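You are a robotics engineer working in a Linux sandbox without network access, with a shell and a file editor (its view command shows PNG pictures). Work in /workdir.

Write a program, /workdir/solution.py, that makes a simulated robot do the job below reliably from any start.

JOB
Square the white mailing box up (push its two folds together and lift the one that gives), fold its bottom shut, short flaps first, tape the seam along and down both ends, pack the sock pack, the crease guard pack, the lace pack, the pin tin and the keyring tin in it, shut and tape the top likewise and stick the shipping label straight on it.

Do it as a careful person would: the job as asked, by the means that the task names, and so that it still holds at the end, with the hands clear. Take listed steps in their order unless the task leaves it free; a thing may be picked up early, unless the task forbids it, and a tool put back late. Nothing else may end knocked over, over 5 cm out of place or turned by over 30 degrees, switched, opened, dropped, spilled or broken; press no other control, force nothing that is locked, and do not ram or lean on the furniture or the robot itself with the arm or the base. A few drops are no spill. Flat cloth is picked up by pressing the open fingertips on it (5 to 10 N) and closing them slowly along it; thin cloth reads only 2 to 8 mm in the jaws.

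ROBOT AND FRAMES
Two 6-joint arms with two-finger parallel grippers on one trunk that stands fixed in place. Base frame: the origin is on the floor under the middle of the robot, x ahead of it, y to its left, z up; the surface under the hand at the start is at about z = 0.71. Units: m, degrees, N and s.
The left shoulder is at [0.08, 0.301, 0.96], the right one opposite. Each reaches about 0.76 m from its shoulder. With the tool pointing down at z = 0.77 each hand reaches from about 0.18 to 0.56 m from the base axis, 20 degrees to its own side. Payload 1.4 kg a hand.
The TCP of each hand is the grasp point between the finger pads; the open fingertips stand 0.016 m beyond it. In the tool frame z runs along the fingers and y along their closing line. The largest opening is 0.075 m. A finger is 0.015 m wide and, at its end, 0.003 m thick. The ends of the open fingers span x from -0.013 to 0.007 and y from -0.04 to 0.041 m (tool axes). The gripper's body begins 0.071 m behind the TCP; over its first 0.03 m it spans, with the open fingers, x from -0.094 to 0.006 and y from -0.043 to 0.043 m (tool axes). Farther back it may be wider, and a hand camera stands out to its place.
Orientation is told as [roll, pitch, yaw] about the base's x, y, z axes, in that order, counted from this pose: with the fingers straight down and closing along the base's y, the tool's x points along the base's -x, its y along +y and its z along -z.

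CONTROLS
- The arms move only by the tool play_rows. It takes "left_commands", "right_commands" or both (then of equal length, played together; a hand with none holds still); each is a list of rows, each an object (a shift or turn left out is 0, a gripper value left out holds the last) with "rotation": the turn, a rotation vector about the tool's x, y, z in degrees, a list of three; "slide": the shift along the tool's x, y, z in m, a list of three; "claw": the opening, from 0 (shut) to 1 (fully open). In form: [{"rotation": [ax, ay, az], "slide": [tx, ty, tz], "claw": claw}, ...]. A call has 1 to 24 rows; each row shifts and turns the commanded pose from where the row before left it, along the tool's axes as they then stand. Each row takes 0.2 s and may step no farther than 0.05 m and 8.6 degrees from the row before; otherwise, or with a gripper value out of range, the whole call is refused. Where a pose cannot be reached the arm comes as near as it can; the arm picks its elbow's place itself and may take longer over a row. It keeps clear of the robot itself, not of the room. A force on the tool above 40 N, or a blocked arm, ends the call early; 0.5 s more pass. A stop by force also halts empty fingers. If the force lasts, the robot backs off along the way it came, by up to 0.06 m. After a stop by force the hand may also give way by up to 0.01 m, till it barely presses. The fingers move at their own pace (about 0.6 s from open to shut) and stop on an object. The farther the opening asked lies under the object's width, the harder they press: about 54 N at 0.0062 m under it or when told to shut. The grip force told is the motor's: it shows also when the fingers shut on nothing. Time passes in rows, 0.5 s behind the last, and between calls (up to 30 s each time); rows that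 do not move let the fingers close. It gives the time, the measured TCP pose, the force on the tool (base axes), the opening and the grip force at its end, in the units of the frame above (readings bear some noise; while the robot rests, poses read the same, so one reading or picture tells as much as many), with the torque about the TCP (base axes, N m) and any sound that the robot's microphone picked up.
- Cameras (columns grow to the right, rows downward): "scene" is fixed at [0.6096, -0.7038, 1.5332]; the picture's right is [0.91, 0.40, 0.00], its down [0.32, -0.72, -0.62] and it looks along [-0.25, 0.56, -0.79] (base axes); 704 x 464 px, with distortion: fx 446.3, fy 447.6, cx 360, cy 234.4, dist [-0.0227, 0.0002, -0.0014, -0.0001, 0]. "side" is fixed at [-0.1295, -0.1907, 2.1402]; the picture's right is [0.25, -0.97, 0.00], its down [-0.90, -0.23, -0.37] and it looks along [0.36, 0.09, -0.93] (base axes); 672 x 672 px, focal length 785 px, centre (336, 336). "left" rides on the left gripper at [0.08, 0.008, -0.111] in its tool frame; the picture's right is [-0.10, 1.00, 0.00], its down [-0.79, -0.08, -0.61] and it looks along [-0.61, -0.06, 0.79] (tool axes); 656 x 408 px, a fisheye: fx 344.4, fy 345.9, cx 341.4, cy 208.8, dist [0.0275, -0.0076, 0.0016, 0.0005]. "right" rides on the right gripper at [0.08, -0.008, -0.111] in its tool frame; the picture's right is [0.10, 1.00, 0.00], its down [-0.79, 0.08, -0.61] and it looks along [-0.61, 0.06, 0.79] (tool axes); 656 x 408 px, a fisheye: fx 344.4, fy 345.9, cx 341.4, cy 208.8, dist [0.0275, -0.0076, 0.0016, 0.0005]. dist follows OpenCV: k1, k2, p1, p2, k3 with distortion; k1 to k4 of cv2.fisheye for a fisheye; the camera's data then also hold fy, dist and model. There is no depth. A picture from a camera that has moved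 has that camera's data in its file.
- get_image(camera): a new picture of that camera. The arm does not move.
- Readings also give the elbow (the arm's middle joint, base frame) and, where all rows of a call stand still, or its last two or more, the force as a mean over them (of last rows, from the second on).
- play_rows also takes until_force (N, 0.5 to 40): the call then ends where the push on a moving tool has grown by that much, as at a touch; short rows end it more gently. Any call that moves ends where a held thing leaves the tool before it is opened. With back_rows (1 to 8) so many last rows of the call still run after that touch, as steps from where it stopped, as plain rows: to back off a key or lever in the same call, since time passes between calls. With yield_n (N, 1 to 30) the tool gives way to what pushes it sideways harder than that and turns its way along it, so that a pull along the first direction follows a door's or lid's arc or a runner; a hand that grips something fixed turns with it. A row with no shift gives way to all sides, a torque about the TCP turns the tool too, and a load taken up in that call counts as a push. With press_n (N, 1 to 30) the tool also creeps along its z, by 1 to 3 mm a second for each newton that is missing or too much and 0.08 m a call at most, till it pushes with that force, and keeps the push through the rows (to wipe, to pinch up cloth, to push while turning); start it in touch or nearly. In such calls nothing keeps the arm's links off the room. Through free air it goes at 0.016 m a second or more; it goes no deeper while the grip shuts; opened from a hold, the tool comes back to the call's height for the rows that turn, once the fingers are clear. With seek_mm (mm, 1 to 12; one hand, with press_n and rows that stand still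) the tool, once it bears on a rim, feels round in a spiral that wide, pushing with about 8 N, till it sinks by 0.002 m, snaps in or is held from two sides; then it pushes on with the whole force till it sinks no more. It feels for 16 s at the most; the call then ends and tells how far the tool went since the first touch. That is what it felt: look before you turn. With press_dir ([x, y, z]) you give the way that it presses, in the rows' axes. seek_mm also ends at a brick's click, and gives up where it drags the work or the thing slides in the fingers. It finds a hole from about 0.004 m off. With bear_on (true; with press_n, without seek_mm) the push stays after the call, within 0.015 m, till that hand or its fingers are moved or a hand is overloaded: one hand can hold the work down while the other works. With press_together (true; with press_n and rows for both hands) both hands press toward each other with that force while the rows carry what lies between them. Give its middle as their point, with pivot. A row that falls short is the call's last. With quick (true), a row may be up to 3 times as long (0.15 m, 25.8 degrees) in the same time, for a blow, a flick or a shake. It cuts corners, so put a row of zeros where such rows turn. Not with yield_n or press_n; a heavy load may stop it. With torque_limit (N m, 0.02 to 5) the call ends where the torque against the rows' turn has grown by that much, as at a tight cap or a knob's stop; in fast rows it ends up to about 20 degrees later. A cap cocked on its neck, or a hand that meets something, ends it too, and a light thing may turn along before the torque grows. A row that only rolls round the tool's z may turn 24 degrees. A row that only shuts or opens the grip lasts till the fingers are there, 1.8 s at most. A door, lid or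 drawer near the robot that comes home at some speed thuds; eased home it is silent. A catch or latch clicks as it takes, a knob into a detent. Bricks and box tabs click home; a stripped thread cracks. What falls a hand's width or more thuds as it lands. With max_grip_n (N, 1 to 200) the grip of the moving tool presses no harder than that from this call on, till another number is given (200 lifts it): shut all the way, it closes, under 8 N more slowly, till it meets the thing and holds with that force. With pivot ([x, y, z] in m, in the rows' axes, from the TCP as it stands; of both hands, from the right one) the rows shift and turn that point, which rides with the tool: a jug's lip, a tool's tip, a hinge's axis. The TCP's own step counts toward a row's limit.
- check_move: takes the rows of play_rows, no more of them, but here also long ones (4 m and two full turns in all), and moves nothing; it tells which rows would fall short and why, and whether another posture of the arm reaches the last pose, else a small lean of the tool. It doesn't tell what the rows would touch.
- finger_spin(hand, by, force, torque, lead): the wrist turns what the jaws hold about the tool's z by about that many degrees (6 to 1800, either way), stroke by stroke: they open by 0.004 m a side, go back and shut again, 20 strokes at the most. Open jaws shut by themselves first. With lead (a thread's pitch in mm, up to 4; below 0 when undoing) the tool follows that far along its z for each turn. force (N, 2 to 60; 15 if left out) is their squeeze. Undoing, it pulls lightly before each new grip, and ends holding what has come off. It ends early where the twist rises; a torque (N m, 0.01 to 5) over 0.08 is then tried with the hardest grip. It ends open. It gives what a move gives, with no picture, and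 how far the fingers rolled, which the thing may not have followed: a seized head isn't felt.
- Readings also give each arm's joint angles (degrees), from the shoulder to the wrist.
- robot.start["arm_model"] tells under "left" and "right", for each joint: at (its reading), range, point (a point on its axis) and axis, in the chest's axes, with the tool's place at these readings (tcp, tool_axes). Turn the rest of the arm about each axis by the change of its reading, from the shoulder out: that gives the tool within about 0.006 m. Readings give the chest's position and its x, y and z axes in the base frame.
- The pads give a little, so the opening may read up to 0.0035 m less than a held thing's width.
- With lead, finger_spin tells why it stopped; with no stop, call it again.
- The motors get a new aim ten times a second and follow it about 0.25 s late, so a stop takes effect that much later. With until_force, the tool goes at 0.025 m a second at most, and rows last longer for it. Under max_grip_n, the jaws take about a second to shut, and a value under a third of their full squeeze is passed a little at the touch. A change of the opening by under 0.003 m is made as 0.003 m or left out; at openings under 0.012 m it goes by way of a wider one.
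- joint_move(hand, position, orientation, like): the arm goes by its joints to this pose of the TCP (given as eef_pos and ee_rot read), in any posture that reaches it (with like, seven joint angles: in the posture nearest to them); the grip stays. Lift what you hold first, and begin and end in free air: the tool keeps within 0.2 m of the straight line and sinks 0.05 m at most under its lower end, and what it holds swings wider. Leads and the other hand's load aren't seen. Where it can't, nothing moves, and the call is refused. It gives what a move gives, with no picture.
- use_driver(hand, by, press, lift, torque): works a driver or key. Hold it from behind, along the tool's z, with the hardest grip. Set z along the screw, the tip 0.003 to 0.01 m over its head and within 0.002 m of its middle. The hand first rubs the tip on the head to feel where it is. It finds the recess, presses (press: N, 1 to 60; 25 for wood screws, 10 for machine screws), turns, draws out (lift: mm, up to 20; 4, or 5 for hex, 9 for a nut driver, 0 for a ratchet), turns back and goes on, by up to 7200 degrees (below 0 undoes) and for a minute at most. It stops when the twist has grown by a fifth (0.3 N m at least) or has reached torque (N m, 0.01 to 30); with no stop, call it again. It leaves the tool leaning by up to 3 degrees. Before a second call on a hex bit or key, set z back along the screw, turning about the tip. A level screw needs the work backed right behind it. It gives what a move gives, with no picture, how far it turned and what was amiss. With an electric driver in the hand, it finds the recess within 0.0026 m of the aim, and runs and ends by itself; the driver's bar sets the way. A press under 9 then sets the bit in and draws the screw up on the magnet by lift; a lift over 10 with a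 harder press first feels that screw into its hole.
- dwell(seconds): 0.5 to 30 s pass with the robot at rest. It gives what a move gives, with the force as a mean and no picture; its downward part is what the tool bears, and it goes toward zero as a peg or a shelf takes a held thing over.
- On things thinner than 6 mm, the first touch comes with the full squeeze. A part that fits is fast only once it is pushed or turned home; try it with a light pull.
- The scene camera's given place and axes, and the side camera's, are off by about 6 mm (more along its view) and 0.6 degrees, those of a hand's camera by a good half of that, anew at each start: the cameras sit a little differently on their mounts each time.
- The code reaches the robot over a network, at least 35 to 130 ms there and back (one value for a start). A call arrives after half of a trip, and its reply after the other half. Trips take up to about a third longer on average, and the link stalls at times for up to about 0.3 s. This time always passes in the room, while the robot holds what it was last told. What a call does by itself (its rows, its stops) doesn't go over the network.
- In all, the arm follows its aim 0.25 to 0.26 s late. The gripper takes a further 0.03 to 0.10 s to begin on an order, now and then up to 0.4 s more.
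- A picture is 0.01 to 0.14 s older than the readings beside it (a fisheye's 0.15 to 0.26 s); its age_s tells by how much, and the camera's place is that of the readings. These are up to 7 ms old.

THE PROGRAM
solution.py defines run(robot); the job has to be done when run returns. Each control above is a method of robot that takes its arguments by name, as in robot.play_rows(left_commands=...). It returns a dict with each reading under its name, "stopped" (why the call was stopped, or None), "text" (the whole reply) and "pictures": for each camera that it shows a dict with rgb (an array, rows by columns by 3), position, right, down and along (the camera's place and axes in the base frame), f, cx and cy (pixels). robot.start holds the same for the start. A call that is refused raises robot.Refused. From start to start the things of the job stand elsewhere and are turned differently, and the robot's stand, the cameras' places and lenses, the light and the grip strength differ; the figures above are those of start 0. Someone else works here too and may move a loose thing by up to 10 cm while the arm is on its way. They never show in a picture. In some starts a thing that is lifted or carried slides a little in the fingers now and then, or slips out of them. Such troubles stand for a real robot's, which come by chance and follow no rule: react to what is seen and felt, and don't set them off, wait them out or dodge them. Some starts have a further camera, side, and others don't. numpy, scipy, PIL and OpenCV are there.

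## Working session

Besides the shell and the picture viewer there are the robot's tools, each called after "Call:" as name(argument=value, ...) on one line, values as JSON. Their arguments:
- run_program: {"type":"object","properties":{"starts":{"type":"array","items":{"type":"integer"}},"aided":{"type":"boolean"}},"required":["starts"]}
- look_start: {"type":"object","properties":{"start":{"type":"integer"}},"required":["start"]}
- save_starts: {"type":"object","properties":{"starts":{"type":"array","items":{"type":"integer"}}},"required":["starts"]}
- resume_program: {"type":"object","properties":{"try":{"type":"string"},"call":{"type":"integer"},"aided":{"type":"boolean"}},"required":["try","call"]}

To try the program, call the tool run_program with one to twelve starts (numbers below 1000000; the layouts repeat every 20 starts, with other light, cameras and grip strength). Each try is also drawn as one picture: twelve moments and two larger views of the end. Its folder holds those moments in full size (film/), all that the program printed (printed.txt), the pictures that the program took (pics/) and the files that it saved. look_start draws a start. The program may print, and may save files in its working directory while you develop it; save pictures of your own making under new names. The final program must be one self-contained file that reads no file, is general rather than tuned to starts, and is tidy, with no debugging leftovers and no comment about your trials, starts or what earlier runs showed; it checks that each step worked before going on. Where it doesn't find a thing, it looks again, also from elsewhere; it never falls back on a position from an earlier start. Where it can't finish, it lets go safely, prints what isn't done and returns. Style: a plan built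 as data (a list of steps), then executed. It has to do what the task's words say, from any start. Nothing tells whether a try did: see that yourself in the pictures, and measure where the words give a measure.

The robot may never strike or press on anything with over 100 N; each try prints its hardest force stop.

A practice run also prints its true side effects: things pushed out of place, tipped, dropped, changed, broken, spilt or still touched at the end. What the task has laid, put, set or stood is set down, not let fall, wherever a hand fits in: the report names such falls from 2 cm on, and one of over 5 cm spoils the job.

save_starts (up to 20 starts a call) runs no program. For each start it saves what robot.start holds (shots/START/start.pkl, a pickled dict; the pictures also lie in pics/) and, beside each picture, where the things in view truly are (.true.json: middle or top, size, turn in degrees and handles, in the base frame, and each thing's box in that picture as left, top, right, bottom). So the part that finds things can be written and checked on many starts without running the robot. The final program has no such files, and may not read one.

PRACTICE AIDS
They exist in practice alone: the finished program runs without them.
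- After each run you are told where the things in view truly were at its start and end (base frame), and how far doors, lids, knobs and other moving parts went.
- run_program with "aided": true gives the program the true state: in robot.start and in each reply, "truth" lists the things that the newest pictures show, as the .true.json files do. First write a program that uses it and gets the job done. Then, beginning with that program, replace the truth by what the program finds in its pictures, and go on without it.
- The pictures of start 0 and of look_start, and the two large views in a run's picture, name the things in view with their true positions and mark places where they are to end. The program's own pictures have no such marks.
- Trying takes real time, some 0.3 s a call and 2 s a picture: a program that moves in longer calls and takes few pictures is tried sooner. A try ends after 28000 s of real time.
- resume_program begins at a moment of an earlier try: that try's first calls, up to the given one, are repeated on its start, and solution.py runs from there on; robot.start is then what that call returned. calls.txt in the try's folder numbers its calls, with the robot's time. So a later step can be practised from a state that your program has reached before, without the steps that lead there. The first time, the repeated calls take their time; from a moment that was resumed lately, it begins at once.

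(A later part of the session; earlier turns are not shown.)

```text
start 103: the program ran to its end; ended at 440 s after 301 calls; force stops 0; side effects: none; picture: runs/085_start103/film.png
truly, at the start (base frame, m): sock pack middle [0.385, 0.258, 0.735], turned 95.0 degrees; white mailing box inside top [0.44, -0.015, 0.798], turned -90.0 degrees; crease guard pack middle [0.48, 0.262, 0.733], turned 95.0 degrees; lace pack middle [0.57, 0.265, 0.729], turned 95.0 degrees; pin tin middle [0.413, 0.382, 0.729], turned 95.0 degrees; keyring tin middle [0.528, 0.387, 0.727], turned 95.0 degrees; shipping label middle [0.52, -0.562, 0.791], turned -90.0 degrees; white mailing box front bottom flap middle [0.391, -0.015, 0.712], turned to 0.0 degrees (shut 90.0, open 0.0); white mailing box back bottom flap middle [0.391, -0.185, 0.722], turned to 0.0 degrees (shut 90.0, open 0.0); white mailing box left bottom flap middle [0.395, 0.02, 0.719], turned to 0.0 degrees (shut 90.0, open 0.0); white mailing box right bottom flap middle [0.395, -0.22, 0.715], turned to -0.0 degrees (shut 90.0, open 0.0); white mailing box back wall middle [0.485, -0.185, 0.722], turned to 178.0 degrees (shut 90.0, open 0.0); white mailing box left wall middle [0.485, 0.02, 0.719], turned to 2.0 degrees (shut 90.0, open 0.0); white mailing box right wall middle [0.485, -0.22, 0.715], turned to 2.0 degrees (shut 90.0, open 0.0); prize board middle [0.475, 0.312, 0.713], turned 95.0 degrees; white mailing box front top flap middle [0.579, -0.015, 0.712], turned to 0.0 degrees (shut 90.0, open 0.0)
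truly, at the end (base frame, m): white mailing box middle [0.328, -0.011, 0.846], turned -84.0 degrees; sock pack middle [0.384, 0.259, 0.735], turned 95.0 degrees; white mailing box inside top [0.414, -0.003, 0.891], turned -84.0 degrees; crease guard pack middle [0.48, 0.262, 0.733], turned 95.0 degrees; lace pack middle [0.57, 0.265, 0.729], turned 95.0 degrees; pin tin middle [0.413, 0.382, 0.729], turned 95.0 degrees; keyring tin middle [0.528, 0.387, 0.727], turned 95.0 degrees; shipping label middle [0.522, -0.571, 0.791], turned -90.0 degrees; white mailing box left bottom flap middle [0.405, 0.072, 0.893], turned to 90.6 degrees (shut 90.0, open 0.0); white mailing box left wall middle [0.402, 0.115, 0.846], turned to 87.8 degrees (shut 90.0, open 0.0); white mailing box front bottom flap middle [0.327, -0.012, 0.94], turned to -1.5 degrees (shut 90.0, open 0.0); white mailing box right bottom flap middle [0.424, -0.084, 0.893], turned to 90.6 degrees (shut 90.0, open 0.0); white mailing box back bottom flap middle [0.502, 0.0, 0.94], turned to -1.5 degrees (shut 90.0, open 0.0); white mailing box right wall middle [0.427, -0.127, 0.846], turned to 87.8 degrees (shut 90.0, open 0.0); white mailing box left top flap middle [0.402, 0.115, 0.757], turned to 0.3 degrees (shut 90.0, open 0.0); white mailing box back wall middle [0.501, 0.0, 0.846], turned to 92.2 degrees (shut 90.0, open 0.0)
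truly, parts that move: white mailing box front bottom flap turns from 90 (shut) to 0 (open) degrees: 0 at the start, -2.4 to 0 on the way, -1.5 at the end; white mailing box back bottom flap turns from 90 (shut) to 0 (open) degrees: 0 at the start, -2.1 to 0.6 on the way, -1.5 at the end; white mailing box left bottom flap turns from 90 (shut) to 0 (open) degrees: 0 at the start, 0 to 149.2 on the way, 90.6 at the end; white mailing box right bottom flap turns from 90 (shut) to 0 (open) degrees: -0 at the start, -0.2 to 149.7 on the way, 90.6 at the end; white mailing box back wall turns from 90 (shut) to 0 (open) degrees: 178 at the start, 45 to 178 on the way, 92.2 at the end; white mailing box left wall turns from 90 (shut) to 0 (open) degrees: 2 at the start, 2 to 135 on the way, 87.8 at the end; white mailing box right wall turns from 90 (shut) to 0 (open) degrees: 2 at the start, 2 to 135 on the way, 87.8 at the end; white mailing box front top flap turns from 90 (shut) to 0 (open) degrees: 0 at the start, 0 to 1 on the way, 1 at the end
m 2.2 deg
== MARK draw_the_flat_box_to_the_work_spot#0 call 85 time 122.6 cpu 6
    found box 0.408 -0.109 0.717 yaw 88.4 cor 178 top [ 1. -0. -0.] 0,0,0,0 0,-0,0,0 off 4 mm 0.9 deg
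== MARK square_the_box_up#1 call 104 time 143.3 cpu 7
    touch -0.0006791 -0.0001431
    press 11 0.0243 1.5 1.2
square the box up: the fingertips slipped off the folds
    found box 0.405 -0.143 0.717 yaw 88.8 cor 178 top [ 1. -0.  0.] 0,0,0,0 0,-0,0,-0 off 34 mm 0.5 deg
== MARK draw_the_flat_box_to_the_work_spot#0 call 140 time 188.3 cpu 7
    found box 0.408 -0.115 0.717 yaw 87.5 cor 178 top [ 1. -0.  0.] 0,-0,0,0 0,-0,0,0 off 3 mm 0.0 deg
== MARK square_the_box_up#2 call 159 time 209.5 cpu 8
    touch -0.0009674 0.0002196
    press 11 0.0003068 12.6 -5.8
    press 14 0.007475 12.8 -9.1
    bent [ 0.002 -0.139  0.126] [-4.4 -6.1 12.4]
    found box 0.410 -0.037 0.798 yaw 86.5 cor 86 top [ 1.  -0.1  0. ] 0,-0,0,0 0,-0,0,0 off 2 mm 1.0 deg
== MARK turn_the_box_bottom_up#0 call 199 time 281.9 cpu 9
    found box 0.434 -0.000 0.846 yaw 105.3 cor 75 top [-0. -0. -1.] 0,-0,0,0 0,-0,0,0 off 20 mm 11.6 deg
== MARK set_the_box_on_the_work_spot#0 call 222 time 328.5 cpu 19
    found box 0.414 -0.006 0.846 yaw 96.3 cor 86 top [ 0. -0. -1.] 0,-0,0,0 0,-0,0,0 off 3 mm 2.6 deg
== MARK fold_the_short_bottom_flaps#0 call 243 time 364.4 cpu 28
    found box 0.414 -0.006 0.846 yaw 95.9 cor 88 top [-0.  0. -1.] 91,91,-2,-2 0,-0,1,0 off 1 mm 0.5 deg
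== MARK fold_the_long_bottom_flaps#0 call 273 time 412.8 cpu 30
fold the long bottom flaps: the right hand cannot reach where it has to go
    found box 0.414 -0.006 0.846 yaw 95.9 cor 88 top [-0.  0. -1.] 91,91,-2,-2 0,-0,1,0 off 0 mm 0.1 deg
== MARK fold_the_long_bottom_flaps#1 call 280 time 419.3 cpu 31
fold the long bottom flaps: the right hand cannot reach where it has to go
    found box 0.414 -0.006 0.846 yaw 95.9 cor 88 top [-0.  0. -1.] 91,91,-2,-2 0,-0,1,0 off 0 mm 0.0 deg
== MARK fold_the_long_bottom_flaps#2 call 287 time 425.9 cpu 31
fold the long bottom flaps: the right hand cannot reach where it has to go
    found box 0.414 -0.006 0.846 yaw 95.9 cor 88 top [-0.  0. -1.] 91,91,-2,-2 0,-0,1,0 off 0 mm 0.0 deg
== MARK fold_the_long_bottom_flaps#3 call 294 time 432.6 cpu 32
fold the long bottom flaps: the right hand cannot reach where it has to go
    found box 0.414 -0.006 0.846 yaw 95.9 cor 88 top [-0.  0. -1.] 91,91,-2,-2 0,-0,1,0 off 0 mm 0.0 deg
STOPPED could not fold the long bottom flaps
== MARK stopped call 301 time 439.4 cpu 33

start 105: the program ran to its end; ended at 879 s after 558 calls; force stops 0; side effects: none; picture: runs/085_start105/film.png
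truly, at the start (base frame, m): white mailing box middle [0.338, -0.109, 0.712], turned -89.0 degrees; sock pack middle [0.445, 0.27, 0.735], turned -90.0 degrees; white mailing box inside top [0.294, -0.111, 0.798], turned -89.0 degrees; crease guard pack middle [0.35, 0.275, 0.733], turned -90.0 degrees; lace pack middle [0.26, 0.28, 0.729], turned -90.0 degrees; pin tin middle [0.405, 0.15, 0.729], turned -90.0 degrees; keyring tin middle [0.29, 0.155, 0.727], turned -90.0 degrees; shipping label middle [0.377, -0.627, 0.791], turned -92.0 degrees; prize board middle [0.35, 0.225, 0.713], turned -90.0 degrees; white mailing box back wall middle [0.343, -0.279, 0.722], turned to 178.0 degrees (shut 90.0, open 0.0); white mailing box left wall middle [0.337, -0.074, 0.719], turned to 2.0 degrees (shut 90.0, open 0.0); white mailing box left bottom flap middle [0.247, -0.077, 0.719], turned to 0.0 degrees (shut 90.0, open 0.0); white mailing box back bottom flap middle [0.249, -0.282, 0.722], turned to 0.0 degrees (shut 90.0, open 0.0); white mailing box back top flap middle [0.436, -0.277, 0.722], turned to 0.0 degrees (shut 90.0, open 0.0); white mailing box right wall middle [0.343, -0.315, 0.715], turned to 2.0 degrees (shut 90.0, open 0.0); white mailing box left top flap middle [0.427, -0.072, 0.719], turned to 0.0 degrees (shut 90.0, open 0.0)
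truly, at the end (base frame, m): white mailing box middle [0.441, -0.024, 0.762], turned -95.0 degrees; sock pack middle [0.419, 0.23, 0.742], turned -106.0 degrees; white mailing box inside top [0.354, -0.017, 0.72], turned -95.0 degrees; crease guard pack middle [0.35, 0.278, 0.733], turned -91.0 degrees; lace pack middle [0.26, 0.284, 0.729], turned -91.0 degrees; pin tin middle [0.406, 0.143, 0.729], turned -91.0 degrees; keyring tin middle [0.288, 0.158, 0.727], turned -91.0 degrees; shipping label middle [0.377, -0.627, 0.791], turned -92.0 degrees; prize board middle [0.349, 0.228, 0.713], turned -91.0 degrees; white mailing box left top flap middle [0.367, 0.103, 0.854], turned to 0.0 degrees (shut 90.0, open 0.0); white mailing box left wall middle [0.365, 0.103, 0.764], turned to 88.7 degrees (shut 90.0, open 0.0); red t-shirt middle [0.474, 0.529, 0.75], its own corners (two of the hem, then the upper outer ends) [[0.555, 0.484, 0.716], [0.387, 0.459, 0.726], [0.41, 0.516, 0.715], [0.51, 0.529, 0.715]], the middle of its top edge [0.387, 0.589, 0.72], 19% lying open; white mailing box left bottom flap middle [0.361, 0.06, 0.718], turned to 89.9 degrees (shut 90.0, open 0.0); red tape gun middle [0.38, -0.48, 0.745], turned -2.0 degrees; tan work board middle [0.375, -0.555, 0.713], turned -92.0 degrees; label feeder middle [0.403, -0.628, 0.753], turned -92.0 degrees
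truly, parts that move: white mailing box back wall turns from 90 (shut) to 0 (open) degrees: 178 at the start, 45 to 178 on the way, 91.3 at the end; white mailing box left wall turns from 90 (shut) to 0 (open) degrees: 2 at the start, 2 to 135 on the way, 88.7 at the end; white mailing box left bottom flap turns from 90 (shut) to 0 (open) degrees: 0 at the start, 0 to 150.5 on the way, 89.9 at the end; white mailing box back bottom flap turns from 90 (shut) to 0 (open) degrees: 0 at the start, 0 to 90.3 on the way, 90.2 at the end; white mailing box back top flap turns from 90 (shut) to 0 (open) degrees: 0 at the start, 0 to 1.4 on the way, 1.1 at the end; white mailing box right wall turns from 90 (shut) to 0 (open) degrees: 2 at the start, 2 to 135 on the way, 88.7 at the end; white mailing box left top flap turns from 90 (shut) to 0 (open) degrees: 0 at the start, 0 to 0 on the way, 0 at the end; white mailing box right bottom flap turns from 90 (shut) to 0 (open) degrees: -0 at the start, -0 to 149 on the way, 90 at the end
 0 mm 0.0 deg
    grip right [ 0. -1. -5.] 73
== MARK tack_the_bottom_flaps_down#0 call 267 time 425.7 cpu 33
    grip left [ 6. -1.  2.] 89
  !! 302 486.7 play_rows {'heard': 'snap'} None
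    found box 0.353 -0.040 0.846 yaw 92.6 cor 89 top [-0. -0. -1.] 91,90,90,90 0,0,0,0 off 1 mm 0.3 deg
== MARK tape_the_bottom_seam#0 call 310 time 499.7 cpu 40
    grip left [-0. -3. -1.] 89
  !! 355 576.2 play_rows {'heard': 'snap'} None
    found box 0.354 -0.039 0.846 yaw 92.8 cor 89 top [ 0. -0. -1.] 91,90,90,90 0,0,0,0 off 2 mm 0.3 deg
== MARK put_the_tape_gun_back#0 call 365 time 594.2 cpu 47
    grip left [ 1.  0. -7.] 70
    grip right [-2.  2. -9.] 2
    found tape gun 0.417 -0.471 0.745 yaw -2.0 off 3 mm 0.0 deg
== MARK tip_the_box_on_its_side#0 call 401 time 661.0 cpu 54
    found box 0.331 -0.016 0.802 yaw 86.8 cor 89 top [-1.   0.1 -0. ] 90,90,90,90 0,0,0,0 off 34 mm 2.1 deg
== MARK turn_the_box_top_up#0 call 423 time 699.6 cpu 60
    found box 0.355 -0.018 0.764 yaw 85.1 cor 91 top [ 0. -0.  1.] 0,0,1,0 90,90,90,90 off 11 mm 2.0 deg
== MARK pack_the_sock_pack#0 call 447 time 745.8 cpu 70
  !! 464 773.9 play_rows {'stopped in row 9 (left hand)': 'the held thing left the tool; the commanded pose is now the measured one'} stopped in row 9 (left hand): the held thing left the tool; the commanded pose is now the measured one
pack the sock pack: a move was cut short (stopped in row 9 (left hand): the held thing left the tool; the commanded pose is now the measured one)
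    found sock pack 0.413 0.231 0.742 yaw -112.0 off 51 mm 22.0 deg
== MARK pack_the_sock_pack#1 call 472 time 782.2 cpu 74
    packing sock pack [-106.6   -3.1   -0.1    0.3    0.6    2.6   -6.8   -0.    -0.    20.1] -0.08131
    moved sock pack 0.443 0.225 0.742 yaw -111.0
pack the sock pack: the sock pack has been moved
    found sock pack 0.443 0.225 0.742 yaw -111.0 off 0 mm 0.0 deg
== MARK pack_the_sock_pack#2 call 487 time 797.0 cpu 75
pack the sock pack: the sock pack is not in the left hand
    found sock pack 0.435 0.227 0.742 yaw -110.0 off 8 mm 1.0 deg
== MARK pack_the_sock_pack#3 call 510 time 823.2 cpu 77
pack the sock pack: the sock pack is not in the left hand
    found sock pack 0.427 0.229 0.742 yaw -108.0 off 8 mm 2.0 deg
== MARK pack_the_sock_pack#4 call 534 time 850.8 cpu 78
pack the sock pack: the sock pack is not in the left hand
    found sock pack 0.419 0.230 0.742 yaw -106.0 off 8 mm 2.0 deg
STOPPED could not pack the sock pack
== MARK stopped call 558 time 878.9 cpu 80

start 106: the program ran to its end; ended at 1821 s after 1098 calls; force stops 0; side effects: none; picture: runs/085_start106/film.png
truly, at the start (base frame, m): white mailing box middle [0.389, 0.144, 0.712], turned -84.0 degrees; sock pack middle [0.517, 0.466, 0.735], turned -94.0 degrees; white mailing box inside top [0.345, 0.139, 0.798], turned -84.0 degrees; crease guard pack middle [0.422, 0.477, 0.733], turned -94.0 degrees; lace pack middle [0.333, 0.488, 0.729], turned -94.0 degrees; pin tin middle [0.469, 0.349, 0.729], turned -94.0 degrees; keyring tin middle [0.354, 0.361, 0.727], turned -94.0 degrees; shipping label middle [0.483, -0.506, 0.791], turned -90.0 degrees; white mailing box back bottom flap middle [0.315, -0.035, 0.722], turned to 0.0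 degrees (shut 90.0, open 0.0); white mailing box right bottom flap middle [0.322, -0.07, 0.715], turned to -0.0 degrees (shut 90.0, open 0.0); white mailing box front bottom flap middle [0.296, 0.134, 0.712], turned to 0.0 degrees (shut 90.0, open 0.0); white mailing box back wall middle [0.408, -0.025, 0.722], turned to 178.0 degrees (shut 90.0, open 0.0); white mailing box left bottom flap middle [0.296, 0.169, 0.719], turned to 0.0 degrees (shut 90.0, open 0.0); white mailing box right wall middle [0.412, -0.06, 0.715], turned to 2.0 degrees (shut 90.0, open 0.0); prize board middle [0.419, 0.427, 0.713], turned -94.0 degrees; white mailing box left wall middle [0.385, 0.179, 0.719], turned to 2.0 degrees (shut 90.0, open 0.0)
truly, at the end (base frame, m): white mailing box middle [0.445, 0.019, 0.762], turned -91.0 degrees; sock pack middle [0.321, 0.036, 0.736], turned 91.0 degrees; white mailing box inside top [0.358, 0.02, 0.718], turned -91.0 degrees; crease guard pack middle [0.392, 0.037, 0.733], turned -91.0 degrees; lace pack middle [0.318, 0.032, 0.768], turned 91.0 degrees; pin tin middle [0.392, 0.005, 0.761], turned 100.0 degrees; shipping label middle [0.403, 0.017, 0.815], turned -1.0 degrees; prize board middle [0.419, 0.427, 0.713], turned -94.0 degrees; label feeder middle [0.509, -0.506, 0.753], turned -90.0 degrees; tan work board middle [0.478, -0.433, 0.713], turned -90.0 degrees; red tape gun middle [0.481, -0.356, 0.745], turned -1.0 degrees; white mailing box left wall middle [0.359, 0.139, 0.762], turned to 87.8 degrees (shut 90.0, open 0.0); white mailing box left top flap middle [0.36, 0.096, 0.809], turned to 89.8 degrees (shut 90.0, open 0.0); white mailing box right wall middle [0.357, -0.105, 0.762], turned to 87.8 degrees (shut 90.0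, open 0.0); white mailing box right top flap middle [0.356, -0.062, 0.808], turned to 90.9 degrees (shut 90.0, open 0.0)
truly, parts that move: white mailing box back bottom flap turns from 90 (shut) to 0 (open) degrees: 0 at the start, -1.6 to 90.4 on the way, 90 at the end; white mailing box right bottom flap turns from 90 (shut) to 0 (open) degrees: -0 at the start, -0 to 158.5 on the way, 89.7 at the end; white mailing box front bottom flap turns from 90 (shut) to 0 (open) degrees: 0 at the start, -1.6 to 90.3 on the way, 90 at the end; white mailing box back wall turns from 90 (shut) to 0 (open) degrees: 178 at the start, 45 to 178 on the way, 92.2 at the end; white mailing box left bottom flap turns from 90 (shut) to 0 (open) degrees: 0 at the start, 0 to 149.1 on the way, 89.7 at the end; white mailing box right wall turns from 90 (shut) to 0 (open) degrees: 2 at the start, 2 to 135 on the way, 87.8 at the end; white mailing box left wall turns from 90 (shut) to 0 (open) degrees: 2 at the start, 2 to 135 on the way, 87.8 at the end; white mailing box left top flap turns from 90 (shut) to 0 (open) degrees: 0 at the start, -1.3 to 107.1 on the way, 89.8 at the end
ight hand out of reach, approached as far as the arm can': "row 3 (row 3: the arm would meet the robot's body; short by 0.005 m and 1.0 degrees)"} None
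tape the top seam: a move was cut short (right hand out of reach, approached as far as the arm can: row 3 (row 3: the arm would meet the robot's body; short by 0.005 m and 1.0 degrees))
    found box 0.356 0.018 0.762 yaw 85.0 cor 92 top [ 0. -0.  1.] 90,91,90,90 90,90,90,90 off 3 mm 1.3 deg
== MARK tape_the_top_seam#1 call 828 time 1370.6 cpu 134
    grip left [-0. -3. -4.] 105
  !! 839 1393.7 play_rows {'left hand out of reach, approached as far as the arm can': 'row 3 (row 3: the arm would meet the other arm; short by 0.008 m and 1.0 degrees)'} None
  !! 848 1405.2 play_rows {'right hand out of reach, approached as far as the arm can': "row 1 (row 1: the arm would meet the robot's body; short by 0.005 m and 1.0 degrees)"} None
tape the top seam: a move was cut short (right hand out of reach, approached as far as the arm can: row 1 (row 1: the arm would meet the robot's body; short by 0.005 m and 1.0 degrees))
    found box 0.353 0.017 0.762 yaw 83.3 cor 92 top [-0. -0.  1.] 90,91,90,90 90,90,90,90 off 4 mm 1.7 deg
== MARK put_the_tape_gun_back#0 call 866 time 1431.9 cpu 141
    grip left [ 1.  2. -2.] 89
    grip right [ 2. -2. -6.] 1
    found tape gun 0.516 -0.348 0.745 yaw 0.0 off 2 mm 0.0 deg
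== MARK set_the_box_on_the_work_spot#0 call 898 time 1493.1 cpu 146
    found box 0.358 0.017 0.762 yaw 89.7 cor 92 top [ 0. -0.  1.] 90,91,90,90 90,90,90,90 off 8 mm 2.1 deg
== MARK take_the_tape_gun#0 call 919 time 1524.8 cpu 151
    found tape gun 0.516 -0.348 0.745 yaw 0.0 off 0 mm 0.0 deg
    grip right [-2.  1. -7.] 89
== MARK tape_the_top_seam#2 call 954 time 1581.4 cpu 153
    grip left [ 1.  2. -4.] 89
  !! 995 1648.4 play_rows {'heard': 'snap'} None
    found box 0.358 0.017 0.762 yaw 89.5 cor 92 top [ 0. -0.  1.] 90,91,90,90 90,90,90,90 off 0 mm 0.2 deg
== MARK put_the_tape_gun_back#0 call 1005 time 1665.2 cpu 158
    grip left [ 3.  2. -3.] 89
    grip right [ -2.  -2. -10.] 1
    found tape gun 0.518 -0.347 0.745 yaw -1.0 off 4 mm 1.0 deg
== MARK take_the_label#0 call 1037 time 1726.7 cpu 163
    found label feeder 0.483 -0.506 0.791 yaw 0.0 off 0 mm 0.0 deg
== MARK stick_the_label_on#0 call 1060 time 1757.3 cpu 165
    found box 0.358 0.017 0.762 yaw 89.5 cor 92 top [-0. -0.  1.] 90,91,90,90 90,90,90,90 off 0 mm 0.1 deg
    label [  0. -45.   1.] -0.5091 0
== MARK end call 1096 time 1820.8 cpu 166

start 107: the program ran to its end; ended at 1361 s after 807 calls; force stops 2, the hardest at 175 N; side effects: tape gun is still touched; picture: runs/085_start107/film.png
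truly, at the start (base frame, m): white mailing box middle [0.465, -0.11, 0.712], turned -87.0 degrees; sock pack middle [0.507, 0.147, 0.735], turned 179.0 degrees; white mailing box inside top [0.42, -0.113, 0.798], turned -87.0 degrees; crease guard pack middle [0.513, 0.242, 0.733], turned 179.0 degrees; lace pack middle [0.519, 0.332, 0.729], turned 179.0 degrees; pin tin middle [0.387, 0.189, 0.729], turned 179.0 degrees; keyring tin middle [0.394, 0.304, 0.727], turned 179.0 degrees; shipping label middle [0.51, -0.62, 0.791], turned -90.0 degrees; white mailing box back bottom flap middle [0.381, -0.285, 0.722], turned to 0.0 degrees (shut 90.0, open 0.0); white mailing box front bottom flap middle [0.371, -0.116, 0.712], turned to 0.0 degrees (shut 90.0, open 0.0); white mailing box left bottom flap middle [0.373, -0.081, 0.719], turned to 0.0 degrees (shut 90.0, open 0.0); white mailing box back wall middle [0.475, -0.28, 0.722], turned to 178.0 degrees (shut 90.0, open 0.0); white mailing box left wall middle [0.463, -0.075, 0.719], turned to 2.0 degrees (shut 90.0, open 0.0); white mailing box back top flap middle [0.568, -0.274, 0.722], turned to 0.0 degrees (shut 90.0, open 0.0); white mailing box front top flap middle [0.558, -0.105, 0.712], turned to 0.0 degrees (shut 90.0, open 0.0); white mailing box left top flap middle [0.552, -0.07, 0.719], turned to 0.0 degrees (shut 90.0, open 0.0)
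truly, at the end (base frame, m): white mailing box middle [0.333, -0.011, 0.846], turned -85.0 degrees; sock pack middle [0.48, 0.2, 0.735], turned 161.0 degrees; white mailing box inside top [0.418, -0.004, 0.894], turned -85.0 degrees; crease guard pack middle [0.504, 0.254, 0.733], turned 164.0 degrees; lace pack middle [0.534, 0.339, 0.729], turned 164.0 degrees; pin tin middle [0.368, 0.234, 0.729], turned 164.0 degrees; keyring tin middle [0.405, 0.344, 0.727], turned 164.0 degrees; shipping label middle [0.51, -0.62, 0.791], turned -89.0 degrees; red tape gun middle [0.511, 0.158, 1.003], turned -39.0 degrees; white mailing box left bottom flap middle [0.411, 0.072, 0.896], turned to 90.0 degrees (shut 90.0, open 0.0); white mailing box left wall middle [0.41, 0.115, 0.849], turned to 88.4 degrees (shut 90.0, open 0.0); white mailing box back bottom flap middle [0.461, -0.005, 0.902], turned to 90.0 degrees (shut 90.0, open 0.0); white mailing box front bottom flap middle [0.374, -0.007, 0.898], turned to 90.2 degrees (shut 90.0, open 0.0); white mailing box back wall middle [0.506, -0.002, 0.852], turned to 91.6 degrees (shut 90.0, open 0.0); white mailing box left top flap middle [0.413, 0.115, 0.76], turned to 0.3 degrees (shut 90.0, open 0.0); white mailing box right bottom flap middle [0.425, -0.085, 0.896], turned to 90.0 degrees (shut 90.0, open 0.0)
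truly, parts that move: white mailing box back bottom flap turns from 90 (shut) to 0 (open) degrees: 0 at the start, -2.1 to 90.3 on the way, 90 at the end; white mailing box front bottom flap turns from 90 (shut) to 0 (open) degrees: 0 at the start, -1.9 to 90.3 on the way, 90.2 at the end; white mailing box left bottom flap turns from 90 (shut) to 0 (open) degrees: 0 at the start, 0 to 149 on the way, 90 at the end; white mailing box back wall turns from 90 (shut) to 0 (open) degrees: 178 at the start, 45 to 178 on the way, 91.6 at the end; white mailing box left wall turns from 90 (shut) to 0 (open) degrees: 2 at the start, 2 to 135 on the way, 88.4 at the end; white mailing box back top flap turns from 90 (shut) to 0 (open) degrees: 0 at the start, -0.9 to 1.3 on the way, 1.2 at the end; white mailing box front top flap turns from 90 (shut) to 0 (open) degrees: 0 at the start, -2.9 to 15.5 on the way, -0.9 at the end; white mailing box left top flap turns from 90 (shut) to 0 (open) degrees: 0 at the start, -0.7 to 0.5 on the way, 0.3 at the end
1149.1 play_rows {'heard': 'snap'} None
    found box 0.328 0.007 0.846 yaw 136.3 cor 88 top [ 0. -0. -1.] 90,90,90,90 0,1,-1,-1 off 91 mm 41.2 deg
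== MARK put_the_tape_gun_back#0 call 688 time 1150.7 cpu 105
    grip left [ -0.   5. -11.] 74
    grip right [  0.  -2. -11.] 2
    found tape gun 0.542 -0.462 0.745 yaw 0.0 off 3 mm 0.0 deg
== MARK set_the_box_on_the_work_spot#0 call 722 time 1217.8 cpu 110
    found box 0.372 -0.011 0.846 yaw 96.7 cor 88 top [ 0.  0. -1.] 90,90,90,90 0,1,-1,-1 off 43 mm 3.4 deg
== MARK set_the_box_on_the_work_spot#1 call 744 time 1259.8 cpu 117
    found box 0.419 -0.006 0.849 yaw 94.5 cor 88 top [ 0.  0. -1.] 90,90,90,90 0,1,-1,-1 off 5 mm 1.2 deg
== MARK take_the_tape_gun#0 call 766 time 1298.8 cpu 125
    found tape gun 0.542 -0.462 0.745 yaw 0.0 off 0 mm 0.0 deg
  !! 785 1332.0 play_rows {'stopped in row 24 (right hand)': 'the arm was blocked; the commanded pose is now the measured one'} stopped in row 24 (right hand): the arm was blocked; the commanded pose is now the measured one
take the tape gun: a move was cut short (stopped in row 24 (right hand): the arm was blocked; the commanded pose is now the measured one)
== MARK take_the_tape_gun#1 call 789 time 1337.0 cpu 128
  !! 791 1340.0 play_rows {'stopped in row 3 (right hand)': 'the arm was blocked; the commanded pose is now the measured one'} stopped in row 3 (right hand): the arm was blocked; the commanded pose is now the measured one
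take the tape gun: a move was cut short (stopped in row 3 (right hand): the arm was blocked; the commanded pose is now the measured one)
== MARK take_the_tape_gun#2 call 795 time 1345.1 cpu 128
  !! 797 1347.7 play_rows {'stopped in row 1 (right hand)': 'the arm was blocked; the commanded pose is now the measured one'} stopped in row 1 (right hand): the arm was blocked; the commanded pose is now the measured one
take the tape gun: a move was cut short (stopped in row 1 (right hand): the arm was blocked; the commanded pose is now the measured one)
== MARK take_the_tape_gun#3 call 801 time 1352.7 cpu 129
  !! 803 1355.6 play_rows {'stopped in row 2 (right hand)': 'the arm was blocked; the commanded pose is now the measured one'} stopped in row 2 (right hand): the arm was blocked; the commanded pose is now the measured one
take the tape gun: a move was cut short (stopped in row 2 (right hand): the arm was blocked; the commanded pose is now the measured one)
STOPPED could not take the tape gun
== MARK stopped call 807 time 1360.6 cpu 129

start 109: the program ran to its end; ended at 364 s after 210 calls; force stops 0; side effects: none; picture: runs/085_start109/film.png
truly, at the start (base frame, m): white mailing box middle [0.442, 0.037, 0.712], turned -102.0 degrees; sock pack middle [0.379, 0.488, 0.735], turned -3.0 degrees; white mailing box inside top [0.398, 0.046, 0.798], turned -102.0 degrees; crease guard pack middle [0.368, 0.393, 0.733], turned -3.0 degrees; lace pack middle [0.358, 0.303, 0.729], turned -3.0 degrees; pin tin middle [0.496, 0.44, 0.729], turned -3.0 degrees; keyring tin middle [0.484, 0.326, 0.727], turned -3.0 degrees; shipping label middle [0.47, -0.479, 0.791], turned -94.0 degrees; prize board middle [0.418, 0.39, 0.713], turned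 -3.0 degrees; red tape gun middle [0.474, -0.332, 0.745], turned -4.0 degrees; tan work board middle [0.47, -0.407, 0.713], turned -94.0 degrees; label feeder middle [0.496, -0.481, 0.753], turned -94.0 degrees; white mailing box left bottom flap middle [0.361, 0.09, 0.719], turned to 0.0 degrees (shut 90.0, open 0.0); white mailing box right bottom flap middle [0.311, -0.145, 0.715], turned to -0.0 degrees (shut 90.0, open 0.0); white mailing box right wall middle [0.399, -0.164, 0.715], turned to 2.0 degrees (shut 90.0, open 0.0); white mailing box left wall middle [0.449, 0.071, 0.719], turned to 2.0 degrees (shut 90.0, open 0.0)
truly, at the end (base frame, m): white mailing box middle [0.258, -0.047, 0.846], turned -62.0 degrees; sock pack middle [0.379, 0.488, 0.735], turned -3.0 degrees; white mailing box inside top [0.334, -0.006, 0.891], turned -62.0 degrees; crease guard pack middle [0.368, 0.393, 0.733], turned -3.0 degrees; lace pack middle [0.358, 0.303, 0.729], turned -3.0 degrees; pin tin middle [0.496, 0.44, 0.729], turned -3.0 degrees; keyring tin middle [0.484, 0.326, 0.727], turned -3.0 degrees; shipping label middle [0.47, -0.479, 0.791], turned -94.0 degrees; white mailing box left bottom flap middle [0.288, 0.066, 0.936], turned to -0.1 degrees (shut 90.0, open 0.0); white mailing box right bottom flap middle [0.4, -0.15, 0.936], turned to 0.3 degrees (shut 90.0, open 0.0); white mailing box front bottom flap middle [0.258, -0.047, 0.94], turned to 0.4 degrees (shut 90.0, open 0.0); white mailing box back bottom flap middle [0.431, -0.038, 0.94], turned to -0.1 degrees (shut 90.0, open 0.0); white mailing box left wall middle [0.288, 0.066, 0.846], turned to 64.3 degrees (shut 90.0, open 0.0); white mailing box right wall middle [0.401, -0.15, 0.846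], turned to 64.3 degrees (shut 90.0, open 0.0); white mailing box back wall middle [0.431, -0.038, 0.846], turned to 115.7 degrees (shut 90.0, open 0.0); white mailing box left top flap middle [0.288, 0.066, 0.757], turned to 0.0 degrees (shut 90.0, open 0.0)
truly, parts that move: white mailing box left bottom flap turns from 90 (shut) to 0 (open) degrees: 0 at the start, -0.1 to 0 on the way, -0.1 at the end; white mailing box right bottom flap turns from 90 (shut) to 0 (open) degrees: -0 at the start, -0 to 0.4 on the way, 0.3 at the end; white mailing box right wall turns from 90 (shut) to 0 (open) degrees: 2 at the start, 2 to 135 on the way, 64.3 at the end; white mailing box left wall turns from 90 (shut) to 0 (open) degrees: 2 at the start, 2 to 135 on the way, 64.3 at the end; white mailing box back bottom flap turns from 90 (shut) to 0 (open) degrees: 0 at the start, -0.1 to 0 on the way, -0.1 at the end; white mailing box back wall turns from 90 (shut) to 0 (open) degrees: 178 at the start, 45 to 178 on the way, 115.7 at the end; white mailing box front bottom flap turns from 90 (shut) to 0 (open) degrees: 0 at the start, 0 to 0.4 on the way, 0.4 at the end; white mailing box left top flap turns from 90 (shut) to 0 (open) degrees: 0 at the start, 0 to 0 on the way, 0 at the end
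== MARK find_the_things_on_the_table#0 call 0 time 0.0 cpu 0
== MARK draw_the_flat_box_to_the_work_spot#0 call 34 time 53.8 cpu 4
    found box 0.357 -0.021 0.717 yaw 93.9 cor 178 top [1.  0.1 0. ] 0,0,0,0 -0,-0,-0,0 off 4 mm 1.7 deg
== MARK square_the_box_up#0 call 53 time 79.0 cpu 5
    touch -0.0005464 0.0007247
    press 11 -0.0007154 9.7 -6.5
    press 14 -0.0009429 12.5 -9.4
    press 17 0.005384 13.9 -12.3
    bent [-0.003 -0.141  0.108] [-4.4 -5.1  7.2]
    found box 0.354 0.079 0.798 yaw 93.5 cor 86 top [1.  0.1 0. ] -0,0,-1,0 -0,0,-0,0 off 25 mm 0.4 deg
== MARK turn_the_box_bottom_up#0 call 97 time 155.7 cpu 6
    found box 0.451 -0.041 0.846 yaw 103.0 cor 78 top [-0. -0. -1.] -0,0,0,-0 -0,1,1,-1 off 86 mm 13.1 deg
== MARK set_the_box_on_the_work_spot#0 call 119 time 199.6 cpu 15
    found box 0.366 -0.043 0.846 yaw 97.8 cor 79 top [-0. -0. -1.] -0,0,0,-0 -0,1,1,-1 off 2 mm 7.9 deg
== MARK set_the_box_on_the_work_spot#1 call 142 time 239.0 cpu 24
    found box 0.398 -0.045 0.846 yaw 115.2 cor 66 top [-0.  0. -1.] -0,0,0,-0 0,1,1,-1 off 33 mm 25.3 deg
== MARK set_the_box_on_the_work_spot#2 call 165 time 278.3 cpu 33
    found box 0.440 -0.035 0.846 yaw 135.7 cor 70 top [-0. -0. -1.] -0,0,0,-0 0,1,1,-1 off 75 mm 45.8 deg
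== MARK set_the_box_on_the_work_spot#3 call 187 time 318.8 cpu 43
    found box 0.344 -0.042 0.846 yaw 117.9 cor 64 top [-0.  0. -1.] -0,0,0,-0 0,1,1,-1 off 21 mm 28.0 deg
STOPPED could not set the box on the work spot
== MARK stopped call 210 time 364.2 cpu 53

start 110: the program ran to its end; ended at 1341 s after 806 calls; force stops 1, the hardest at 40 N; side effects: tape gun is still touched; picture: runs/085_start110/film.png
truly, at the start (base frame, m): white mailing box middle [0.381, -0.056, 0.712], turned -95.0 degrees; sock pack middle [0.495, 0.27, 0.735], turned -90.0 degrees; white mailing box inside top [0.337, -0.052, 0.798], turned -95.0 degrees; crease guard pack middle [0.4, 0.275, 0.733], turned -90.0 degrees; lace pack middle [0.31, 0.28, 0.729], turned -90.0 degrees; pin tin middle [0.455, 0.15, 0.729], turned -90.0 degrees; keyring tin middle [0.34, 0.155, 0.727], turned -90.0 degrees; shipping label middle [0.425, -0.643, 0.791], turned -92.0 degrees; red t-shirt middle [0.524, 0.529, 0.75], its own corners (two of the hem, then the upper outer ends) [[0.605, 0.484, 0.716], [0.437, 0.459, 0.726], [0.46, 0.516, 0.715], [0.56, 0.529, 0.715]], the middle of its top edge [0.437, 0.589, 0.72], 19% lying open; white mailing box front bottom flap middle [0.288, -0.048, 0.712], turned to 0.0 degrees (shut 90.0, open 0.0); white mailing box left bottom flap middle [0.295, -0.013, 0.719], turned to 0.0 degrees (shut 90.0, open 0.0); white mailing box back bottom flap middle [0.273, -0.217, 0.722], turned to 0.0 degrees (shut 90.0, open 0.0); white mailing box left wall middle [0.384, -0.021, 0.719], turned to 2.0 degrees (shut 90.0, open 0.0); white mailing box back wall middle [0.367, -0.225, 0.722], turned to 178.0 degrees (shut 90.0,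 open 0.0); white mailing box left top flap middle [0.474, -0.029, 0.719], turned to 0.0 degrees (shut 90.0, open 0.0); white mailing box front top flap middle [0.475, -0.064, 0.712], turned to 0.0 degrees (shut 90.0, open 0.0)
truly, at the end (base frame, m): white mailing box middle [0.257, -0.05, 0.846], turned -83.0 degrees; sock pack middle [0.495, 0.27, 0.735], turned -90.0 degrees; white mailing box inside top [0.343, -0.04, 0.891], turned -83.0 degrees; crease guard pack middle [0.4, 0.275, 0.733], turned -90.0 degrees; lace pack middle [0.31, 0.28, 0.729], turned -90.0 degrees; pin tin middle [0.455, 0.15, 0.729], turned -90.0 degrees; keyring tin middle [0.34, 0.155, 0.727], turned -90.0 degrees; shipping label middle [0.425, -0.643, 0.791], turned -92.0 degrees; white mailing box right wall middle [0.358, -0.164, 0.846], turned to 87.7 degrees (shut 90.0, open 0.0); white mailing box right bottom flap middle [0.354, -0.121, 0.893], turned to 90.0 degrees (shut 90.0, open 0.0); white mailing box left wall middle [0.329, 0.078, 0.846], turned to 87.7 degrees (shut 90.0, open 0.0); white mailing box left bottom flap middle [0.333, 0.035, 0.893], turned to 90.3 degrees (shut 90.0, open 0.0); red tape gun middle [0.281, 0.043, 0.969], turned -109.0 degrees; white mailing box right top flap middle [0.358, -0.164, 0.757], turned to 0.0 degrees (shut 90.0, open 0.0); white mailing box front bottom flap middle [0.3, -0.045, 0.897], turned to 90.2 degrees (shut 90.0, open 0.0); white mailing box back bottom flap middle [0.387, -0.041, 0.897], turned to 90.1 degrees (shut 90.0, open 0.0)
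truly, parts that move: white mailing box front bottom flap turns from 90 (shut) to 0 (open) degrees: 0 at the start, 0 to 90.3 on the way, 90.2 at the end; white mailing box left bottom flap turns from 90 (shut) to 0 (open) degrees: 0 at the start, 0 to 149.3 on the way, 90.3 at the end; white mailing box back bottom flap turns from 90 (shut) to 0 (open) degrees: 0 at the start, 0 to 90.3 on the way, 90.1 at the end; white mailing box left wall turns from 90 (shut) to 0 (open) degrees: 2 at the start, 2 to 135 on the way, 87.7 at the end; white mailing box back wall turns from 90 (shut) to 0 (open) degrees: 178 at the start, 45 to 178 on the way, 92.3 at the end; white mailing box left top flap turns from 90 (shut) to 0 (open) degrees: 0 at the start, 0 to 1.6 on the way, 1.4 at the end; white mailing box front top flap turns from 90 (shut) to 0 (open) degrees: 0 at the start, -3.2 to 1.6 on the way, -0.2 at the end; white mailing box back top flap turns from 90 (shut) to 0 (open) degrees: 0 at the start, 0 to 1.3 on the way, 0.5 at the end
RK tape_the_bottom_seam#1 call 560 time 917.4 cpu 76
    grip left [  0.   0. -12.] 90
tape the bottom seam: the tape gun ran off the box
  !! 590 973.0 play_rows {'heard': 'snap'} None
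    found box 0.346 -0.034 0.846 yaw 103.9 cor 88 top [ 0. -0. -1.] 90,90,90,90 0,0,0,0 off 25 mm 9.3 deg
== MARK put_the_tape_gun_back#0 call 597 time 985.5 cpu 84
  !! 602 1002.6 play_rows {'stopped in row 3 (left hand)': 'the arm was blocked; the commanded pose is now the measured one'} stopped in row 3 (left hand): the arm was blocked; the commanded pose is now the measured one
  !! 605 1006.5 play_rows {'stopped in row 5 (left hand)': 'the arm was blocked; the commanded pose is now the measured one'} stopped in row 5 (left hand): the arm was blocked; the commanded pose is now the measured one
  !! 608 1010.5 play_rows {'stopped in row 5 (left hand)': 'the arm was blocked; the commanded pose is now the measured one'} stopped in row 5 (left hand): the arm was blocked; the commanded pose is now the measured one
    grip left [  0.   3. -18.] 69
    grip right [  2.  -3. -17.] 3
  !! 634 1059.1 play_rows {'stopped in row 1 (right hand)': 'the force on the tool passed its limit at 40 N (the readings are from after the stop); the commanded pose is now the measured one'} stopped in row 1 (right hand): the force on the tool passed its limit at 40 N (the readings are from after the stop); the commanded pose is now the measured one
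    found tape gun 0.466 -0.490 0.745 yaw -2.0 off 7 mm 0.0 deg
== MARK set_the_box_on_the_work_spot#0 call 641 time 1066.7 cpu 91
    found box 0.362 -0.043 0.846 yaw 92.6 cor 88 top [-0.  0. -1.] 90,90,90,90 2,0,0,0 off 3 mm 2.7 deg
== MARK take_the_tape_gun#0 call 663 time 1100.2 cpu 96
    found tape gun 0.466 -0.490 0.745 yaw -2.0 off 0 mm 0.0 deg
    grip right [ 4.  0. -7.] 75
== MARK tape_the_bottom_seam#2 call 693 time 1152.3 cpu 98
    grip left [ -2.   3. -13.] 76
  !! 725 1200.3 play_rows {'heard': 'snap'} None
tape the bottom seam: the tape gun ran off the box
    found box 0.358 -0.044 0.846 yaw 92.8 cor 88 top [ 0. -0. -1.] 90,90,90,90 2,0,0,0 off 4 mm 0.3 deg
== MARK tape_the_bottom_seam#3 call 751 time 1245.3 cpu 103
    grip left [ -0.   1. -10.] 43
tape the bottom seam: the tape gun ran off the box
  !! 802 1338.6 play_rows {'heard': 'snap'} None
    found box 0.344 -0.043 0.846 yaw 96.8 cor 88 top [ 0. -0. -1.] 90,90,90,90 2,0,0,0 off 14 mm 4.0 deg
STOPPED could not tape the bottom seam
== MARK stopped call 806 time 1340.3 cpu 110

start 112: the program ran to its end; ended at 1566 s after 927 calls; force stops 3, the hardest at 46 N; side effects: tape gun is still touched; picture: runs/085_start112/film.png
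truly, at the start (base frame, m): white mailing box middle [0.231, 0.14, 0.712], turned -80.0 degrees; sock pack middle [0.395, 0.47, 0.735], turned -90.0 degrees; white mailing box inside top [0.187, 0.133, 0.798], turned -80.0 degrees; crease guard pack middle [0.3, 0.475, 0.733], turned -90.0 degrees; lace pack middle [0.21, 0.48, 0.729], turned -90.0 degrees; pin tin middle [0.355, 0.35, 0.729], turned -90.0 degrees; keyring tin middle [0.24, 0.355, 0.727], turned -90.0 degrees; shipping label middle [0.311, -0.44, 0.791], turned -90.0 degrees; white mailing box back wall middle [0.26, -0.027, 0.722], turned to 178.0 degrees (shut 90.0, open 0.0); white mailing box back top flap middle [0.353, -0.011, 0.722], turned to 0.0 degrees (shut 90.0, open 0.0); white mailing box back bottom flap middle [0.168, -0.043, 0.722], turned to 0.0 degrees (shut 90.0, open 0.0); prize board middle [0.3, 0.425, 0.713], turned -90.0 degrees; white mailing box front top flap middle [0.324, 0.157, 0.712], turned to 0.0 degrees (shut 90.0, open 0.0); white mailing box left wall middle [0.225, 0.175, 0.719], turned to 2.0 degrees (shut 90.0, open 0.0); white mailing box front bottom flap middle [0.139, 0.124, 0.712], turned to 0.0 degrees (shut 90.0, open 0.0); white mailing box left top flap middle [0.314, 0.19, 0.719], turned to 0.0 degrees (shut 90.0, open 0.0)
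truly, at the end (base frame, m): white mailing box middle [0.25, -0.055, 0.846], turned -92.0 degrees; sock pack middle [0.395, 0.468, 0.735], turned -90.0 degrees; white mailing box inside top [0.336, -0.058, 0.891], turned -92.0 degrees; crease guard pack middle [0.3, 0.474, 0.733], turned -90.0 degrees; lace pack middle [0.21, 0.479, 0.729], turned -90.0 degrees; pin tin middle [0.382, 0.344, 0.729], turned -102.0 degrees; keyring tin middle [0.24, 0.354, 0.727], turned -90.0 degrees; shipping label middle [0.31, -0.44, 0.791], turned -90.0 degrees; white mailing box right wall middle [0.332, -0.182, 0.846], turned to 88.0 degrees (shut 90.0, open 0.0); white mailing box right bottom flap middle [0.335, -0.139, 0.893], turned to 90.0 degrees (shut 90.0, open 0.0); white mailing box left bottom flap middle [0.338, 0.018, 0.893], turned to 90.0 degrees (shut 90.0, open 0.0); red tape gun middle [0.276, -0.004, 1.011], turned -121.0 degrees; white mailing box left wall middle [0.341, 0.061, 0.846], turned to 88.0 degrees (shut 90.0, open 0.0); white mailing box back bottom flap middle [0.38, -0.065, 0.897], turned to 90.0 degrees (shut 90.0, open 0.0); white mailing box front bottom flap middle [0.293, -0.056, 0.897], turned to 90.3 degrees (shut 90.0, open 0.0); white mailing box right top flap middle [0.332, -0.182, 0.757], turned to 1.2 degrees (shut 90.0, open 0.0)
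truly, parts that move: white mailing box back wall turns from 90 (shut) to 0 (open) degrees: 178 at the start, 45 to 178 on the way, 92 at the end; white mailing box back top flap turns from 90 (shut) to 0 (open) degrees: 0 at the start, -1.1 to 1.6 on the way, 0.6 at the end; white mailing box back bottom flap turns from 90 (shut) to 0 (open) degrees: 0 at the start, -3 to 90.3 on the way, 90 at the end; white mailing box front top flap turns from 90 (shut) to 0 (open) degrees: 0 at the start, 0 to 4 on the way, 0.4 at the end; white mailing box left wall turns from 90 (shut) to 0 (open) degrees: 2 at the start, 2 to 135 on the way, 88 at the end; white mailing box front bottom flap turns from 90 (shut) to 0 (open) degrees: 0 at the start, -3.2 to 90.3 on the way, 90.3 at the end; white mailing box left top flap turns from 90 (shut) to 0 (open) degrees: 0 at the start, 0 to 0.4 on the way, 0.3 at the end; white mailing box right top flap turns from 90 (shut) to 0 (open) degrees: -0 at the start, -0.1 to 2.4 on the way, 1.2 at the end
90.8 cpu 88
    grip left [ -4.   2. -11.] 72
    grip right [ -0.  -4. -15.] 3
  !! 612 1045.3 play_rows {'stopped in row 1 (right hand)': 'the force on the tool passed its limit at 40 N (the readings are from after the stop); the commanded pose is now the measured one'} stopped in row 1 (right hand): the force on the tool passed its limit at 40 N (the readings are from after the stop); the commanded pose is now the measured one
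    found tape gun 0.343 -0.287 0.745 yaw 0.0 off 5 mm 0.0 deg
== MARK set_the_box_on_the_work_spot#0 call 619 time 1053.7 cpu 95
    moved box 0.277 -0.074 0.846 yaw 81.9 cor 88 top [-0. -0. -1.] 90,90,90,90 0,2,0,0
set the box on the work spot: the box has been moved
    found box 0.277 -0.074 0.846 yaw 82.0 cor 88 top [-0. -0. -1.] 90,90,90,90 0,2,0,0 off 0 mm 0.2 deg
== MARK set_the_box_on_the_work_spot#1 call 639 time 1078.3 cpu 96
    found box 0.343 -0.063 0.846 yaw 89.2 cor 88 top [ 0. -0. -1.] 90,90,90,90 0,1,0,0 off 4 mm 1.1 deg
== MARK take_the_tape_gun#0 call 662 time 1117.7 cpu 104
    found tape gun 0.343 -0.287 0.745 yaw 0.0 off 0 mm 0.0 deg
    grip right [-14.  -1. -15.] 84
== MARK tape_the_bottom_seam#2 call 698 time 1183.6 cpu 109
    grip left [ 1. -0. -8.] 84
  !! 729 1235.0 play_rows {'heard': 'snap'} None
tape the bottom seam: the tape gun ran off the box
    found box 0.291 -0.035 0.846 yaw 112.0 cor 88 top [-0.  0. -1.] 90,90,90,90 0,1,0,0 off 58 mm 22.8 deg
== MARK put_the_tape_gun_back#0 call 753 time 1271.8 cpu 114
    grip left [-0.  2. -7.] 61
    grip right [ -0.  -4. -14.] 7
    found tape gun 0.347 -0.286 0.745 yaw 0.0 off 8 mm 0.0 deg
== MARK set_the_box_on_the_work_spot#0 call 790 time 1340.4 cpu 121
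    found box 0.289 -0.060 0.846 yaw 89.8 cor 88 top [-0.  0. -1.] 90,90,90,90 0,1,0,0 off 56 mm 1.7 deg
== MARK set_the_box_on_the_work_spot#1 call 812 time 1374.0 cpu 125
    found box 0.341 -0.061 0.846 yaw 89.8 cor 88 top [ 0. -0. -1.] 90,90,90,90 0,1,0,0 off 4 mm 1.7 deg
== MARK take_the_tape_gun#0 call 834 time 1411.2 cpu 134
    found tape gun 0.347 -0.286 0.745 yaw 0.0 off 0 mm 0.0 deg
    grip right [ -6.  -0. -10.] 86
== MARK tape_the_bottom_seam#3 call 869 time 1473.0 cpu 139
    grip left [-0.  0. -8.] 85
tape the bottom seam: the tape gun ran off the box
  !! 923 1564.3 play_rows {'heard': 'snap'} None
    found box 0.336 -0.061 0.846 yaw 87.9 cor 88 top [ 0. -0. -1.] 90,90,90,90 0,1,0,0 off 5 mm 1.9 deg
STOPPED could not tape the bottom seam
== MARK stopped call 927 time 1566.1 cpu 144

start 113: the program ran to its end; ended at 148 s after 110 calls; force stops 0; side effects: none; picture: runs/085_start113/film.png
truly, at the start (base frame, m): white mailing box middle [0.365, -0.097, 0.712], turned -89.0 degrees; sock pack middle [0.429, 0.28, 0.735], turned -86.0 degrees; white mailing box inside top [0.32, -0.098, 0.798], turned -89.0 degrees; crease guard pack middle [0.333, 0.279, 0.733], turned -86.0 degrees; lace pack middle [0.243, 0.278, 0.729], turned -86.0 degrees; pin tin middle [0.396, 0.158, 0.729], turned -86.0 degrees; keyring tin middle [0.281, 0.155, 0.727], turned -86.0 degrees; shipping label middle [0.382, -0.624, 0.791], turned -85.0 degrees; white mailing box left bottom flap middle [0.274, -0.063, 0.719], turned to 0.0 degrees (shut 90.0, open 0.0); white mailing box front bottom flap middle [0.271, -0.098, 0.712], turned to 0.0 degrees (shut 90.0, open 0.0); white mailing box left wall middle [0.364, -0.062, 0.719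], turned to 2.0 degrees (shut 90.0, open 0.0); white mailing box back bottom flap middle [0.273, -0.268, 0.722], turned to 0.0 degrees (shut 90.0, open 0.0); white mailing box back wall middle [0.367, -0.267, 0.722], turned to 178.0 degrees (shut 90.0, open 0.0); white mailing box left top flap middle [0.454, -0.061, 0.719], turned to 0.0 degrees (shut 90.0, open 0.0); white mailing box front top flap middle [0.459, -0.096, 0.712], turned to 0.0 degrees (shut 90.0, open 0.0); red t-shirt middle [0.474, 0.529, 0.75], its own corners (two of the hem, then the upper outer ends) [[0.555, 0.484, 0.716], [0.387, 0.459, 0.726], [0.41, 0.516, 0.715], [0.51, 0.529, 0.715]], the middle of its top edge [0.387, 0.589, 0.72], 19% lying open
truly, at the end (base frame, m): white mailing box middle [0.346, -0.069, 0.712], turned -91.0 degrees; sock pack middle [0.429, 0.28, 0.735], turned -86.0 degrees; white mailing box inside top [0.301, -0.068, 0.798], turned -91.0 degrees; crease guard pack middle [0.333, 0.279, 0.733], turned -86.0 degrees; lace pack middle [0.243, 0.278, 0.729], turned -86.0 degrees; pin tin middle [0.396, 0.158, 0.729], turned -86.0 degrees; keyring tin middle [0.281, 0.155, 0.727], turned -86.0 degrees; shipping label middle [0.382, -0.624, 0.791], turned -85.0 degrees; white mailing box left bottom flap middle [0.257, -0.031, 0.719], turned to 0.0 degrees (shut 90.0, open 0.0); white mailing box right bottom flap middle [0.251, -0.271, 0.715], turned to 0.0 degrees (shut 90.0, open 0.0); white mailing box front bottom flap middle [0.252, -0.066, 0.712], turned to 0.0 degrees (shut 90.0, open 0.0); white mailing box left wall middle [0.347, -0.034, 0.719], turned to 2.0 degrees (shut 90.0, open 0.0); white mailing box back bottom flap middle [0.248, -0.236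, 0.722], turned to 0.0 degrees (shut 90.0, open 0.0); red tape gun middle [0.364, -0.477, 0.745], turned 5.0 degrees; white mailing box right wall middle [0.341, -0.274, 0.715], turned to 2.0 degrees (shut 90.0, open 0.0); white mailing box back wall middle [0.342, -0.238, 0.722], turned to 178.0 degrees (shut 90.0, open 0.0)
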